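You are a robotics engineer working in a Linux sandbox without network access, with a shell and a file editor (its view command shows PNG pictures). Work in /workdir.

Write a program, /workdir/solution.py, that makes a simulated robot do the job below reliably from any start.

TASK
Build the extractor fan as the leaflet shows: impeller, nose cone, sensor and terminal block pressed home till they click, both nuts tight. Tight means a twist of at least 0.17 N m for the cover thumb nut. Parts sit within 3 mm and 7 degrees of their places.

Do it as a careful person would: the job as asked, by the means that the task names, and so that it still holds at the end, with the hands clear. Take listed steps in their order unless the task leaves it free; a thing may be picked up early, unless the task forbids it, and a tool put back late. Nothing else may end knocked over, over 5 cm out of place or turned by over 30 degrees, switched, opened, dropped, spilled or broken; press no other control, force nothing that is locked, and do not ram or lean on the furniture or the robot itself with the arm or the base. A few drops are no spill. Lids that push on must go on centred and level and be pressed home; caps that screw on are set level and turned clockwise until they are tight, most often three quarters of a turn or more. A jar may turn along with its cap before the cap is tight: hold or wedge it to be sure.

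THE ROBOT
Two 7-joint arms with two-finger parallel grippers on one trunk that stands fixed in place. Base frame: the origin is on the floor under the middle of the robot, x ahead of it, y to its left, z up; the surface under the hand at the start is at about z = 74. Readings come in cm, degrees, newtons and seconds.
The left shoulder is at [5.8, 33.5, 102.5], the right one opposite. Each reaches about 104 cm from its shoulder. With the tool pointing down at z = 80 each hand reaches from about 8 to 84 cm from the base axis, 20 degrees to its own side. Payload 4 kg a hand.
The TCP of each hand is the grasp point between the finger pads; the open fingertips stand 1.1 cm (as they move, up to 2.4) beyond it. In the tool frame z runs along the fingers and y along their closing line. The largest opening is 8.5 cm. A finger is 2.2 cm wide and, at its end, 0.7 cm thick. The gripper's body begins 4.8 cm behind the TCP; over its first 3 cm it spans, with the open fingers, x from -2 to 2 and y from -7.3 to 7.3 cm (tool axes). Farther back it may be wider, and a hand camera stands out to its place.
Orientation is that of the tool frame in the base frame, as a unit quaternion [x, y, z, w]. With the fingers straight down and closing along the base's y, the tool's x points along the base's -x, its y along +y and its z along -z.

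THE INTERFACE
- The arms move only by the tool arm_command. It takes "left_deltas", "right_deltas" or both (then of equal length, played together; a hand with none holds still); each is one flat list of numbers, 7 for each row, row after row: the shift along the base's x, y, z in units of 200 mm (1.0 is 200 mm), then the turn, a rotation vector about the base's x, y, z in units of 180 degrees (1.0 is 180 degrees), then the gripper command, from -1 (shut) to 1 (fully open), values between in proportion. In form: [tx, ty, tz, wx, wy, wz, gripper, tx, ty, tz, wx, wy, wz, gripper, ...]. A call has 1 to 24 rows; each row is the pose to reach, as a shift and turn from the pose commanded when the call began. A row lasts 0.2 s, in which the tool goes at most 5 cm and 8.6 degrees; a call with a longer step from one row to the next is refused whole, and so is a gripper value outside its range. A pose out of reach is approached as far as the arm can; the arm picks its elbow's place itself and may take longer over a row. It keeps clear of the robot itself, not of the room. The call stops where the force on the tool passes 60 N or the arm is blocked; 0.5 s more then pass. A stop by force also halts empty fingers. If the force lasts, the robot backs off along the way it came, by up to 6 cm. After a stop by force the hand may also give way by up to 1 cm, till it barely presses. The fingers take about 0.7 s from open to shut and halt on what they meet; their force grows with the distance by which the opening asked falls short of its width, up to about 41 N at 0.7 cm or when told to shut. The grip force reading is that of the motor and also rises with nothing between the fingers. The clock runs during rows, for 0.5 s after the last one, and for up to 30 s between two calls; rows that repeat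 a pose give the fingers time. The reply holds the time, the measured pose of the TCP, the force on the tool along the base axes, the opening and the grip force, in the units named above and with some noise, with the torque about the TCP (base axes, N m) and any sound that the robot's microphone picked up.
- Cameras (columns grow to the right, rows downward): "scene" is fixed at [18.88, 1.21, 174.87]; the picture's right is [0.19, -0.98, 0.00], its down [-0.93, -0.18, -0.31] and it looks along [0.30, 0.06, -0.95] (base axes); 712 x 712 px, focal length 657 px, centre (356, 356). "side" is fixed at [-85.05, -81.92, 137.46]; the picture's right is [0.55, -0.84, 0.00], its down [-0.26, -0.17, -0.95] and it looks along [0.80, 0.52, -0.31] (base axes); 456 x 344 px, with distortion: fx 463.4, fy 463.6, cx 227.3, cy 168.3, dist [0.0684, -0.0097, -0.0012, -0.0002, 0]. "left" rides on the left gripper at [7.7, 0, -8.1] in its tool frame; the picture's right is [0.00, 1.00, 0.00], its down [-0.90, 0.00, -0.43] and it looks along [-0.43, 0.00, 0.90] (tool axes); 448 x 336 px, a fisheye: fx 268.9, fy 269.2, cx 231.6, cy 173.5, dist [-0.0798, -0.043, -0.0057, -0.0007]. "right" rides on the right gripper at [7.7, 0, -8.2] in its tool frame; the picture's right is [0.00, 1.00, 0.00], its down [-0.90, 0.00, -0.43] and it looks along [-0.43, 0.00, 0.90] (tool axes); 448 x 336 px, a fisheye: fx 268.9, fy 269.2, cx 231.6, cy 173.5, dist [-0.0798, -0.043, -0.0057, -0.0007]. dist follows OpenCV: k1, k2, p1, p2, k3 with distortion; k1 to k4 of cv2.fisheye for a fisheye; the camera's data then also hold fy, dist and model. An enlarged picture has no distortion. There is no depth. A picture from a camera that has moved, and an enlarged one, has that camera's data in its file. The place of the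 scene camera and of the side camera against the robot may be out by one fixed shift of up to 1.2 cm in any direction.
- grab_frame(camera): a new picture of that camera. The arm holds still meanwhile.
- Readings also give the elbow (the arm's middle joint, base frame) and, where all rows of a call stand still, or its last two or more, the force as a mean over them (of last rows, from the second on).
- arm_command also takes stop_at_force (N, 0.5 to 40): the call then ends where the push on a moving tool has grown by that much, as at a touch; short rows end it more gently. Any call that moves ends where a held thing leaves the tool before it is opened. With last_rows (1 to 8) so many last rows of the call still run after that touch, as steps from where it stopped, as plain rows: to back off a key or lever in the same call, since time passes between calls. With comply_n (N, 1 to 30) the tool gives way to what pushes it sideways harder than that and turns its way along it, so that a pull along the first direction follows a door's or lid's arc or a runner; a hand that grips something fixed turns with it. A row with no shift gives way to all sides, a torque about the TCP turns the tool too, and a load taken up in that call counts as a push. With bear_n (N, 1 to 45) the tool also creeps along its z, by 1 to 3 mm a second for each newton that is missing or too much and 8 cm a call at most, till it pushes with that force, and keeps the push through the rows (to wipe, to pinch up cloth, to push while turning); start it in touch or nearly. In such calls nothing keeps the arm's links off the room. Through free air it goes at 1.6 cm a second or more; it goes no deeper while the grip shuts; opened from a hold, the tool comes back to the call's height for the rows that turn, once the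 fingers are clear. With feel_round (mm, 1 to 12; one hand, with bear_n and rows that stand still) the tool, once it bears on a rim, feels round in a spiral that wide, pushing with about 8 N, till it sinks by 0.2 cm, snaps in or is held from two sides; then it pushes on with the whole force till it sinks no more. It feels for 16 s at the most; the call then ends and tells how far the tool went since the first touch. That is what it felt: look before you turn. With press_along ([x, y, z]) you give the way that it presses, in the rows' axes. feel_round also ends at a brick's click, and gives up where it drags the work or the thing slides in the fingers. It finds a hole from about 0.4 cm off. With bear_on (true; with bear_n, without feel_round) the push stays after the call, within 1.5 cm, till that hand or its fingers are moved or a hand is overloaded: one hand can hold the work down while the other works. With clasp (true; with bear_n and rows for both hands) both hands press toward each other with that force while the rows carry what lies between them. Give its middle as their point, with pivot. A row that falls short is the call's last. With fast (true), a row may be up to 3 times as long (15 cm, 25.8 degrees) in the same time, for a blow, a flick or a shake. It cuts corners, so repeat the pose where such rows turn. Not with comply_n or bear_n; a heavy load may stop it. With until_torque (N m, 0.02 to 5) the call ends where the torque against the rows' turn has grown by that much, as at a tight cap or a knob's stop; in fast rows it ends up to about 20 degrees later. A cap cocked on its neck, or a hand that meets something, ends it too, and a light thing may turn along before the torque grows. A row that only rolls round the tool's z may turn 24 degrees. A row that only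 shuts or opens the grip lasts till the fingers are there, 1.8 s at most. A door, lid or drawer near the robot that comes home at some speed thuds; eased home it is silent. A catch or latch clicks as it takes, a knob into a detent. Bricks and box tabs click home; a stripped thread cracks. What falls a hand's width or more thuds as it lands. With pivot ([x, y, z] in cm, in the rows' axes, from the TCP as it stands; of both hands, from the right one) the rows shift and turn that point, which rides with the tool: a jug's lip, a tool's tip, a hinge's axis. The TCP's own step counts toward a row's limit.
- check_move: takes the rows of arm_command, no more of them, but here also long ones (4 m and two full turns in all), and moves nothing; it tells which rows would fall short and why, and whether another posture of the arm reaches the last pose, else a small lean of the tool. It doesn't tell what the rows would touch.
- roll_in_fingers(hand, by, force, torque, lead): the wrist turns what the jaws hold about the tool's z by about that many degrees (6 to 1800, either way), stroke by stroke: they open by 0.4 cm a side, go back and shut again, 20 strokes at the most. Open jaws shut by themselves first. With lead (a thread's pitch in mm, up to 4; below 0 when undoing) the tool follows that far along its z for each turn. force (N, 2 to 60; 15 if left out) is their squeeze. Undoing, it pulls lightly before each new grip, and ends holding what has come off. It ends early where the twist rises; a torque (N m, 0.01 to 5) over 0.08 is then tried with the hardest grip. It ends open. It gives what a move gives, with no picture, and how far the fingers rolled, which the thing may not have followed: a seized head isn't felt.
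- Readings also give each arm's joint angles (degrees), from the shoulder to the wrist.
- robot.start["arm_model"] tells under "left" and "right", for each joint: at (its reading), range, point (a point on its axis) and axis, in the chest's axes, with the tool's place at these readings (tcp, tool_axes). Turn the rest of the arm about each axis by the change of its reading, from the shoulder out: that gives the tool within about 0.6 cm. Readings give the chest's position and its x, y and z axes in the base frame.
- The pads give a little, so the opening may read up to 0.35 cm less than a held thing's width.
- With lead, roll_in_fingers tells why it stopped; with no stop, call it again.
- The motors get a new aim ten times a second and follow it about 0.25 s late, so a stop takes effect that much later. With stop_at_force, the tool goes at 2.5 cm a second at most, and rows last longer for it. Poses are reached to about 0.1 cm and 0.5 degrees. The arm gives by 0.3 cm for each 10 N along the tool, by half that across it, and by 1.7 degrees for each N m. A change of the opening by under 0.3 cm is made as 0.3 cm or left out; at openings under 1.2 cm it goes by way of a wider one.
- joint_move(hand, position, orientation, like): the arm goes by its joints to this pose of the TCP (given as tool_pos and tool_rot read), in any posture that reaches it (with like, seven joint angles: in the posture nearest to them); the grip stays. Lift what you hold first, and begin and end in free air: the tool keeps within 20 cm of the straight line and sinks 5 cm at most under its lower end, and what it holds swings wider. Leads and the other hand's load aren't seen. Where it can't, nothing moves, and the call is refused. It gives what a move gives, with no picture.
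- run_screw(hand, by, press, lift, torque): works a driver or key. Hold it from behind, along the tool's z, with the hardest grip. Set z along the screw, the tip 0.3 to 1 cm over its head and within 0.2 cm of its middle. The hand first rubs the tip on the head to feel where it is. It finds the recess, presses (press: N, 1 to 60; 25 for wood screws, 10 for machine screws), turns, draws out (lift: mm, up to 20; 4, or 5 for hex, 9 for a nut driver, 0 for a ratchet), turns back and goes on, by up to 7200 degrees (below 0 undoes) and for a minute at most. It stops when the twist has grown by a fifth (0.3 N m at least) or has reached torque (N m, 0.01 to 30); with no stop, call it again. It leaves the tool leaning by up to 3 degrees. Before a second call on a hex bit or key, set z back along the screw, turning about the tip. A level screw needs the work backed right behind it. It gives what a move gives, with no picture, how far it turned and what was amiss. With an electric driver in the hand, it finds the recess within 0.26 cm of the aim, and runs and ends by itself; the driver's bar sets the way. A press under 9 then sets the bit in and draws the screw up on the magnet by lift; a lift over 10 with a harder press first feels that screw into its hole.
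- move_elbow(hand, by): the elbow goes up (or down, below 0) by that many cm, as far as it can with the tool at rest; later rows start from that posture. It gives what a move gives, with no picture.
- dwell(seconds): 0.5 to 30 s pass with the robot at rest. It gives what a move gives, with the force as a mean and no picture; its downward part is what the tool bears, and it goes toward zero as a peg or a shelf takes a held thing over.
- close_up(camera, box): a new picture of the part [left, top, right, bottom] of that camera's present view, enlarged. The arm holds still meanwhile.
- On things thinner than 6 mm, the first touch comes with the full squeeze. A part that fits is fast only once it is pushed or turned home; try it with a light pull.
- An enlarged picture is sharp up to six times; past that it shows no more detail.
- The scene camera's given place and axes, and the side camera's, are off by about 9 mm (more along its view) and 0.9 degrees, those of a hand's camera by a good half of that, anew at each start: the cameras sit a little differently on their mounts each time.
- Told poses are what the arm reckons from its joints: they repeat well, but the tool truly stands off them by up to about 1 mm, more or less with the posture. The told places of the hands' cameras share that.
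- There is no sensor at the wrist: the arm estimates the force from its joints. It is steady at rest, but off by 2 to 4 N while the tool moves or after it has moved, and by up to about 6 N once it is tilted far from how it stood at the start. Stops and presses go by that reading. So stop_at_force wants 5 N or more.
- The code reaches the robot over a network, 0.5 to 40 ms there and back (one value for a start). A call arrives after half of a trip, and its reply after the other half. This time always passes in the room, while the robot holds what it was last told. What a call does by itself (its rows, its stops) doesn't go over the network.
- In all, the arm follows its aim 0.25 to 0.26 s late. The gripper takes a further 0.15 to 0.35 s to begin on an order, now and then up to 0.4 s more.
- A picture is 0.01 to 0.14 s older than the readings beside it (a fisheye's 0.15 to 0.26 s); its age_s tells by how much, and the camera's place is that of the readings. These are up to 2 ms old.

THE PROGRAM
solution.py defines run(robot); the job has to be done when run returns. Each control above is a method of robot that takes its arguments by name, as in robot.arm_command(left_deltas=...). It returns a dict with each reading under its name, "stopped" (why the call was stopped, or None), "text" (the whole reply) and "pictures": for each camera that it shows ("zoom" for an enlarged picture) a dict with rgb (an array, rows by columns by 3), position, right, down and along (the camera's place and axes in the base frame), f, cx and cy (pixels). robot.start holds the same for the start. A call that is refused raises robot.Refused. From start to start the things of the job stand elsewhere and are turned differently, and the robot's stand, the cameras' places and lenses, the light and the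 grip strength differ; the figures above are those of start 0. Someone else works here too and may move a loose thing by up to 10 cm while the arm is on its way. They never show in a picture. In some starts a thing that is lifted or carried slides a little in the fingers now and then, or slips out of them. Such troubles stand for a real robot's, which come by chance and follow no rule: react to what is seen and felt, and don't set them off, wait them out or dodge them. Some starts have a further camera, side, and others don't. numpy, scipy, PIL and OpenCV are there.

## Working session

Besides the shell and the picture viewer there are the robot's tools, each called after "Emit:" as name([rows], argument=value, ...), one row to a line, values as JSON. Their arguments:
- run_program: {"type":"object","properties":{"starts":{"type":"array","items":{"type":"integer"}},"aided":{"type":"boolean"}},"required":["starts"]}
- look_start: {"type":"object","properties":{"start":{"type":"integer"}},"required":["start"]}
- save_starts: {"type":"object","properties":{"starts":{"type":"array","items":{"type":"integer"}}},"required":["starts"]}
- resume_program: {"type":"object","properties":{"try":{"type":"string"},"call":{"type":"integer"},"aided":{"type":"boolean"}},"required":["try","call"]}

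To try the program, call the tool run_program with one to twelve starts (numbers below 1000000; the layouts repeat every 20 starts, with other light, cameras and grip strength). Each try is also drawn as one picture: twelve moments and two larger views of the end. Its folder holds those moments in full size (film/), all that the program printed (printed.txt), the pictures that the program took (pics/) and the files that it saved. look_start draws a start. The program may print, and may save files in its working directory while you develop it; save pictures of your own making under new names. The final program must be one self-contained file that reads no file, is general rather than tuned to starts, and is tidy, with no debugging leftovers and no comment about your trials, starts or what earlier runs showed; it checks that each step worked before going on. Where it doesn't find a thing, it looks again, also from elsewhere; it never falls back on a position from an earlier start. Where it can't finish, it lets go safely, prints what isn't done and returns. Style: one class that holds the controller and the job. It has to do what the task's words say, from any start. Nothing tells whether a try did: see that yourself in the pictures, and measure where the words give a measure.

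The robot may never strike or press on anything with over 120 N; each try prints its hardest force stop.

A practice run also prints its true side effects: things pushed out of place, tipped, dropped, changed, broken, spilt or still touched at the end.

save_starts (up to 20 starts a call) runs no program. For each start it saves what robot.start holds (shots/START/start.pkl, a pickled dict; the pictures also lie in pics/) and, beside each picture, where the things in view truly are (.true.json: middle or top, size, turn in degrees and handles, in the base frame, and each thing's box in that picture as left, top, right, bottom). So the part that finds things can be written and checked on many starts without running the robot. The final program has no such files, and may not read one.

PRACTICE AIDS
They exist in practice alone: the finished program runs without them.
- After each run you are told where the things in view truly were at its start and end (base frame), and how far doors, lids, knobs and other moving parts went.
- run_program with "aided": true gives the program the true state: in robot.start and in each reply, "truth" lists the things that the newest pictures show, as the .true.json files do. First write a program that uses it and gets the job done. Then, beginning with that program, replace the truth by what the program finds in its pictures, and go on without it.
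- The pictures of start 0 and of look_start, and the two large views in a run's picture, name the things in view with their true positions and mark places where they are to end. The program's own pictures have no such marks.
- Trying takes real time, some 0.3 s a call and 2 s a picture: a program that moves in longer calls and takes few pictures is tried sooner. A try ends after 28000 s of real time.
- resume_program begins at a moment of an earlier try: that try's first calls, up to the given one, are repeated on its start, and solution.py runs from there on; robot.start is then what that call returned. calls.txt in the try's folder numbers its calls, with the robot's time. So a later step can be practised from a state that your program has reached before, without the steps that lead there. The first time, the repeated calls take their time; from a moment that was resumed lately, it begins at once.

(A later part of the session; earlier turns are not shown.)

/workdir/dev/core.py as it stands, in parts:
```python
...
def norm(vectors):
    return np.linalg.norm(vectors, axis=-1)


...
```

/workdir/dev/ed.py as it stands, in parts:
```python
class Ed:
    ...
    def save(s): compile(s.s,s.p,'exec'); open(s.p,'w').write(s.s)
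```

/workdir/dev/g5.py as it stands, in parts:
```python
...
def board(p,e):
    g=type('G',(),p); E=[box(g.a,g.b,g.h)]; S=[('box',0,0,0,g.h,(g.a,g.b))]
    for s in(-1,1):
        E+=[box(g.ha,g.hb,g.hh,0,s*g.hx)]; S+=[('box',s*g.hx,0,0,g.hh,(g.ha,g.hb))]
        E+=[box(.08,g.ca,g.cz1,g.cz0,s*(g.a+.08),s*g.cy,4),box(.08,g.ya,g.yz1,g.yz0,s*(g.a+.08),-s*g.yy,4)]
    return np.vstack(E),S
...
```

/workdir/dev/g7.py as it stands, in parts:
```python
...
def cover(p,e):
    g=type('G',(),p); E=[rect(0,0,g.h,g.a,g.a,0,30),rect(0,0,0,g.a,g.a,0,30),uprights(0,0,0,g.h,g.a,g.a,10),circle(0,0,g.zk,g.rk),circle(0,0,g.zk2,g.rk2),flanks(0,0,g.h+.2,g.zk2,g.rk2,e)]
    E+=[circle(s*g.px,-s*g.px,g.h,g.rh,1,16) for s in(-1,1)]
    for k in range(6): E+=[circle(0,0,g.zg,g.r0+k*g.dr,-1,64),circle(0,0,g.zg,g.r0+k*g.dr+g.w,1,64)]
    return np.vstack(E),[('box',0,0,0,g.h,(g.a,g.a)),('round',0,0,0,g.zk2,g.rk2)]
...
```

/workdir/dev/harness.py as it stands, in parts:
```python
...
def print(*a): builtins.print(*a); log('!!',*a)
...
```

View /workdir/runs/053_start308/film.png

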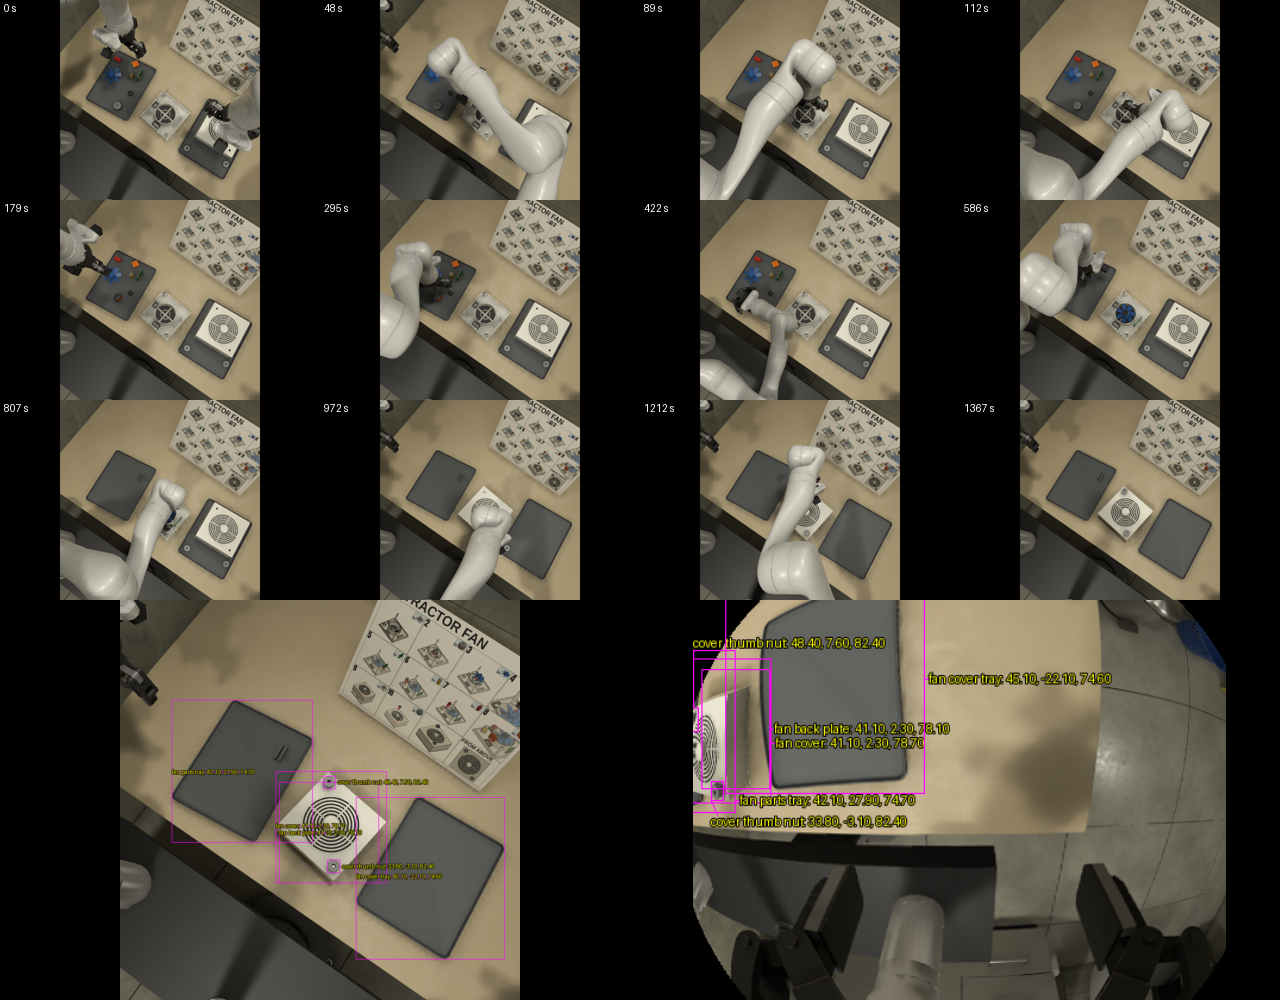

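```bash
cd /workdir && cat > /tmp/chk.py <<'E'
import numpy as np
# plate(x,y,a) motor board(+a) cap cover(+a) impeller cone sensor(+a) terminal(+a) nut nut
D={300:[(42.0,.1,-76),(42.0,0.0),(44.7,-5.9,-76),(36.1,5.1),(42.0,.1,-76),(42.0,0),(42.0,0),(40.9,6.4,104),(35.8,-1.5,104),(46.6,7.8),(37.4,-7.7)],
301:[(50.9,10.9,-94),(50.9,10.9),(51.6,4.5,-94),(46.9,17.6),(50.9,10.9,-94),(50.9,10.9),(50.9,10.9),(51.9,17.3,-94),(44.5,11.4,86),(44.0,5.0),(57.7,16.8)],
302:[(46.6,-5.4,-87),(46.6,-5.4),(48.2,-11.7,-87),(41.8,.6),(46.6,-5.4,-87),(46.6,-5.4),(46.6,-5.4),(46.7,1.0,-87),(40.2,-5.8,93),(40.5,-12.2),(52.6,1.3)],
303:[(53.3,-2.8,-88),(53.3,-2.8),(54.7,-9.2,-88),(48.7,3.3),(53.3,-2.8,-88),(53.3,-2.8),(53.3,-2.8),(53.6,3.6,-89),(47.0,-3.0,91),(59.5,3.8),(47.1,-9.4)],
304:[(41.7,8.7,-91),(41.7,8.7),(42.7,2.3,-91),(37.3,15.1),(41.7,8.7,-91),(41.7,8.7),(41.7,8.7),(42.3,15.1,-91),(35.3,8.8,89),(48.2,15.0),(35.1,2.4)],
305:[(42.9,1.0,-95),(42.9,1.0),(43.5,-5.5,-95),(38.9,7.7),(42.9,1.1,-95),(42.9,1.0),(42.9,1.0),(43.9,7.4,-94),(36.5,1.6,-95),(49.8,6.9),(35.9,-4.8)],
306:[(42.0,-4.3,-83),(42.0,-4.4),(44.0,-10.5,-83),(36.8,1.4),(42.1,-4.3,-84),(42.1,-4.4),(42.0,-4.4),(41.8,2.1,97),(35.7,-5.1,97),(47.6,2.8),(36.4,-11.4)],
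307:[(40.3,5.4,-84),(40.3,5.3),(42.2,-.9,-84),(35.2,11.2),(40.3,5.3,-84),(40.3,5.3),(40.3,5.3),(40.1,11.8,-84),(34.0,4.7,96),(34.6,-1.7),(46.0,12.4)],
308:[(41.1,2.3,-99),(41.1,2.2),(41.3,-4.3,-99),(37.6,9.2),(41.1,2.3,-99),(41.2,2.2),(41.1,2.2),(42.6,8.5,-98),(34.9,3.2,-99),(48.4,7.6),(33.8,-3.1)],
309:[(41.4,-7.8,-89),(41.4,-7.8),(42.6,-14.2,-89),(36.8,-1.5),(41.4,-7.8,-89),(41.4,-7.8),(41.4,-7.8),(41.8,-1.4,-90),(35.0,-7.8,91),(35.0,-14.2),(47.7,-1.3)],
310:[(43.5,5.2,-89),(43.5,5.2),(44.7,-1.2,-89),(39.0,11.5),(43.5,5.2,-90),(43.5,5.1),(43.5,5.2),(43.9,11.6,-90),(37.1,5.2,91),(49.8,11.7),(37.2,-1.2)],
311:[(49.8,-.2,-101),(49.9,-.2),(49.9,-6.7,-101),(46.6,6.8),(49.8,-.2,-101),(49.8,-.2),(49.9,-.2),(51.5,6.0,-100),(43.6,1.0,79),(42.4,-5.3),(57.3,4.9)]}
S=[(0,0),(6.4,1.2),(-6.3,-4.5),(0,0),(0,0),(0,0),(-6.4,.5),(0,-6.35),None,None]
for k,(p,*r) in D.items():
    a=np.radians(p[2]); R=np.array([[np.cos(a),np.sin(a)],[-np.sin(a),np.cos(a)]]); e=[];t=[]
    for q,s in zip(r,S):
        l=R@(np.array(q[:2])-p[:2]); e.append(min(np.linalg.norm(l-c) for c in ([s] if s else [(6.4,-6.4),(-6.4,6.4)])))
        if len(q)==3: t.append(abs((q[2]-p[2]+90)%180-90))
    print(k,'worst offset %.1f mm'%(10*max(e)),'worst turn',max(t),'deg')
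E
python3 /tmp/chk.py; ls runs/053_start300/film; python3 - <<'E'
import glob
from PIL import Image,ImageDraw
M=Image.new('RGB',(1600,1200))
for i,d in enumerate(sorted(glob.glob('/workdir/runs/053_*'))):
    im=Image.open(d+'/film.png').convert('RGB').crop((120,600,520,1000)); ImageDraw.Draw(im).text((4,4),d[-3:],fill='white'); M.paste(im,(i%4*400,i//4*400))
M.save('/tmp/ends.png')
M=Image.new('RGB',(1280,1200))
for i,s in enumerate((300,305)): M.paste(Image.open(f'/workdir/runs/053_start{s}/film.png').convert('RGB').crop((0,0,1280,600)),(0,600*i))
M.save('/tmp/two.png')
E
```

```text
300 worst offset 1.0 mm worst turn 0 deg
301 worst offset 1.1 mm worst turn 0 deg
302 worst offset 0.9 mm worst turn 0 deg
303 worst offset 1.2 mm worst turn 1 deg
304 worst offset 0.9 mm worst turn 0 deg
305 worst offset 1.0 mm worst turn 1 deg
306 worst offset 1.4 mm worst turn 1 deg
307 worst offset 1.0 mm worst turn 0 deg
308 worst offset 1.4 mm worst turn 1 deg
309 worst offset 1.6 mm worst turn 1 deg
310 worst offset 1.4 mm worst turn 1 deg
311 worst offset 1.4 mm worst turn 1 deg
00_0s.png
01_47s.png
02_75s.png
03_111s.png
04_177s.png
05_222s.png
06_314s.png
07_395s.png
08_546s.png
09_827s.png
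10_951s.png
11_1104s.png
```

View /tmp/ends.png

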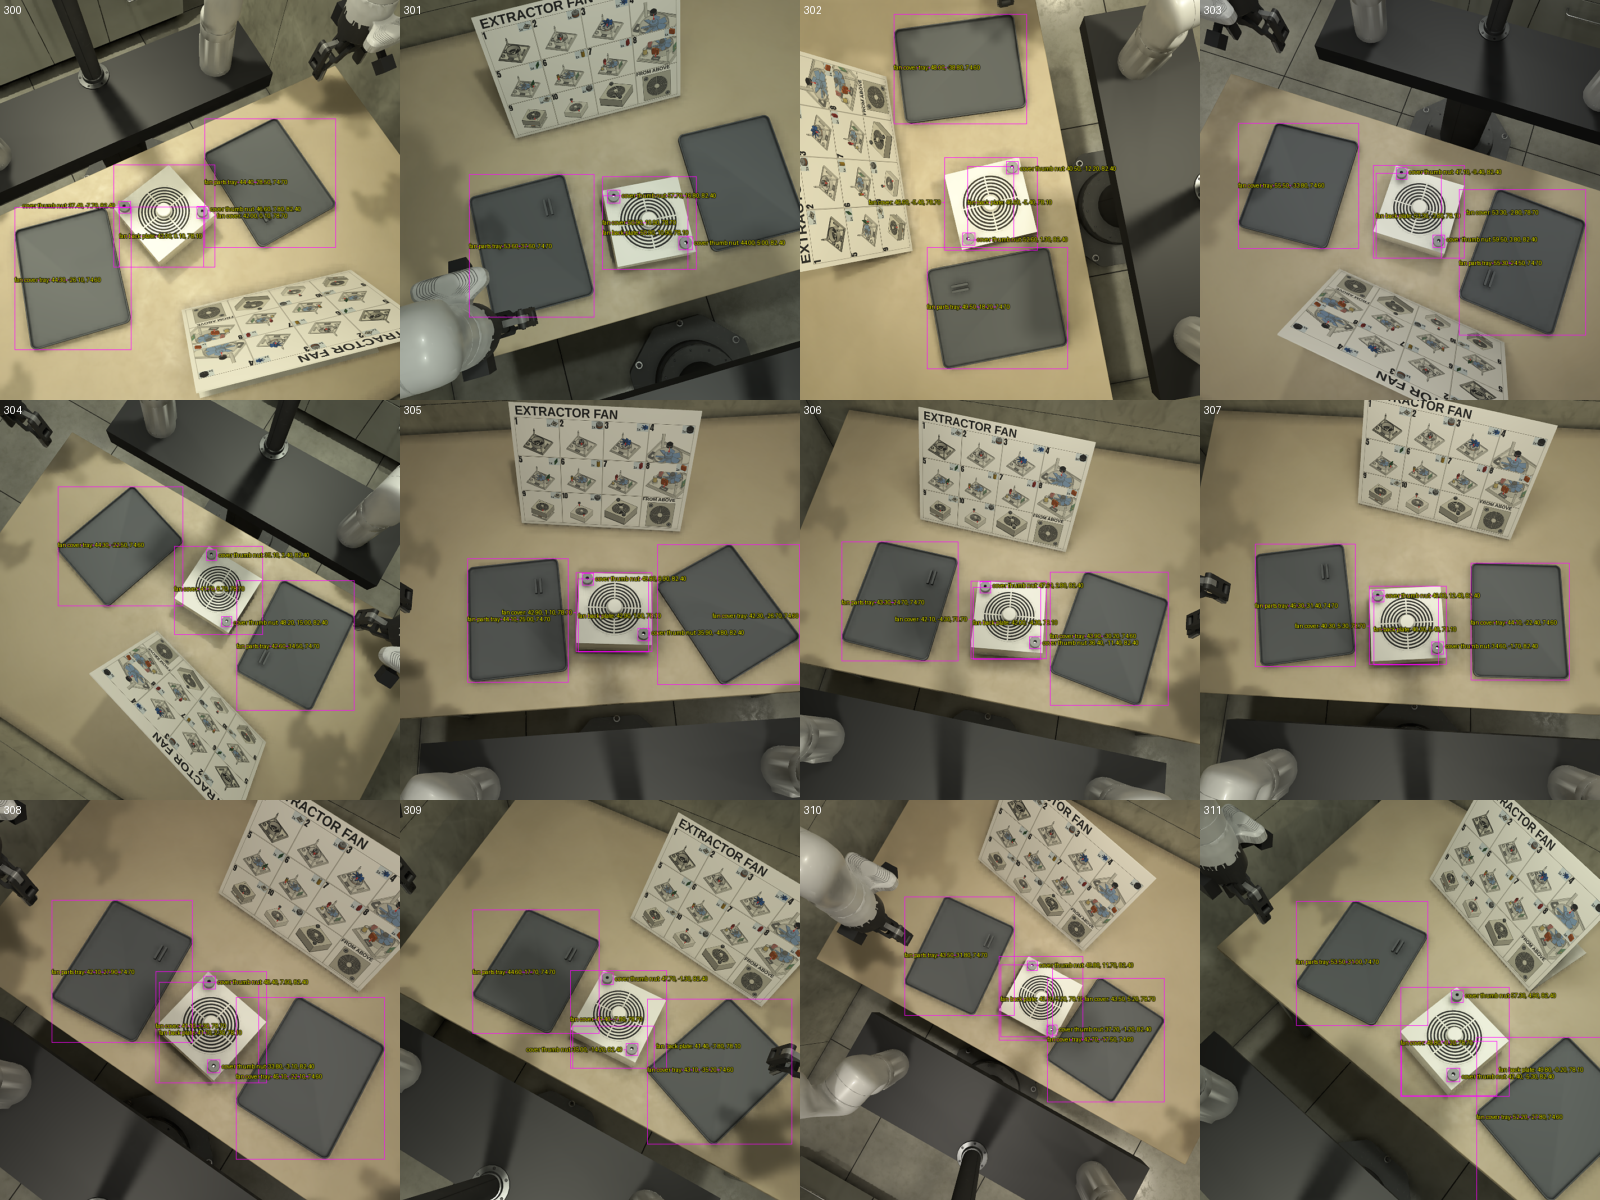

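View /tmp/two.png

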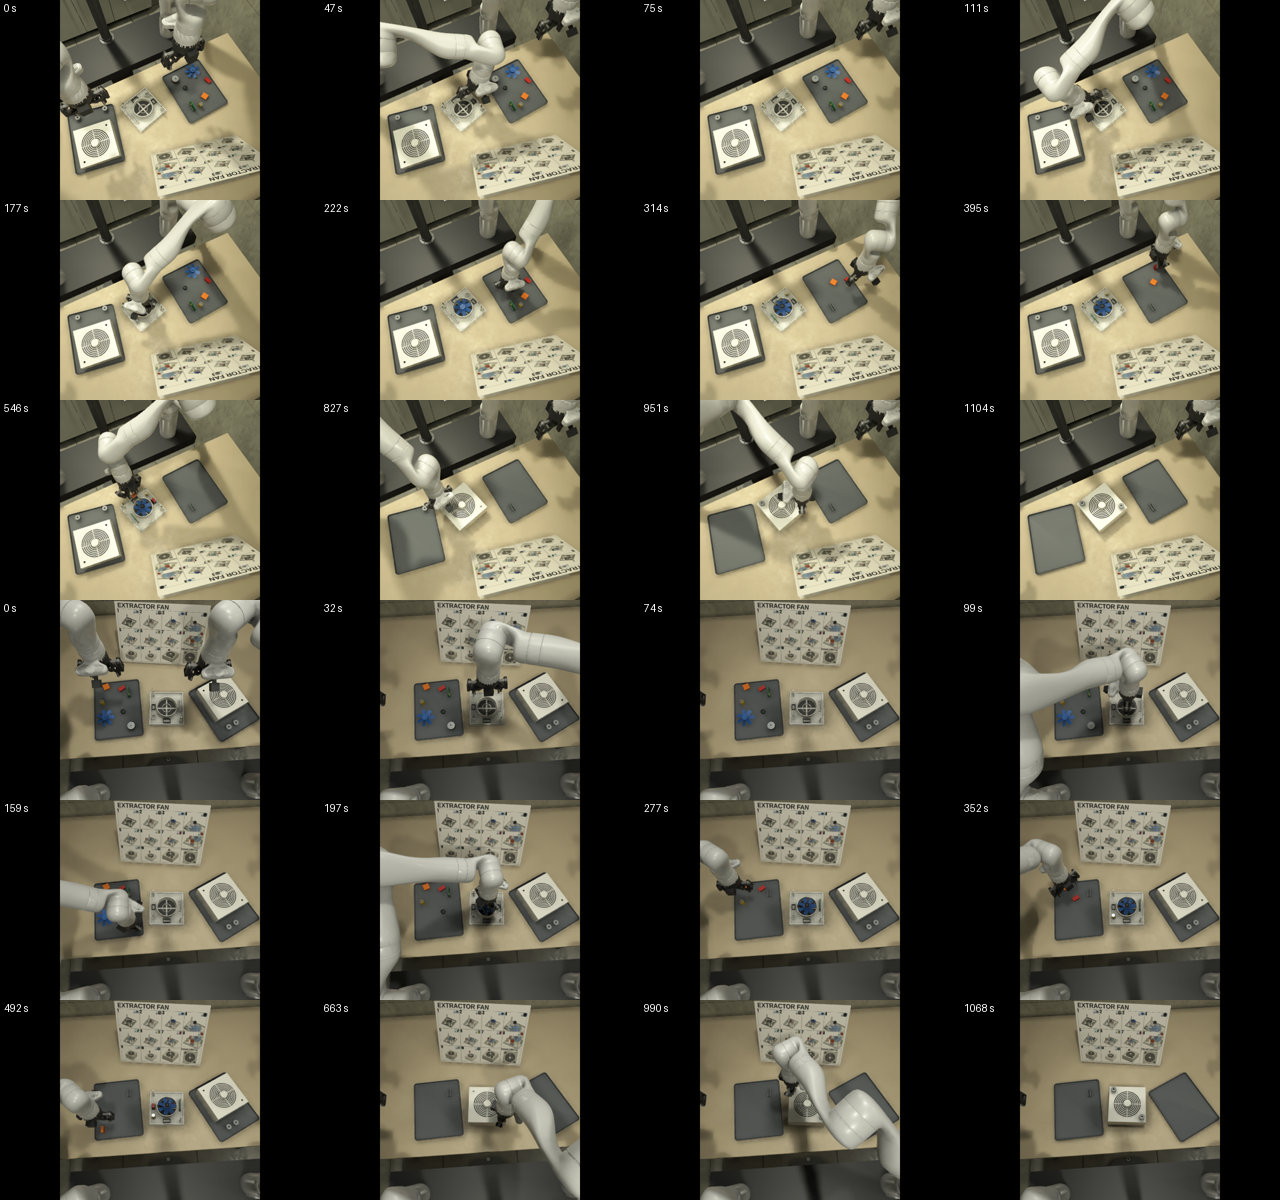

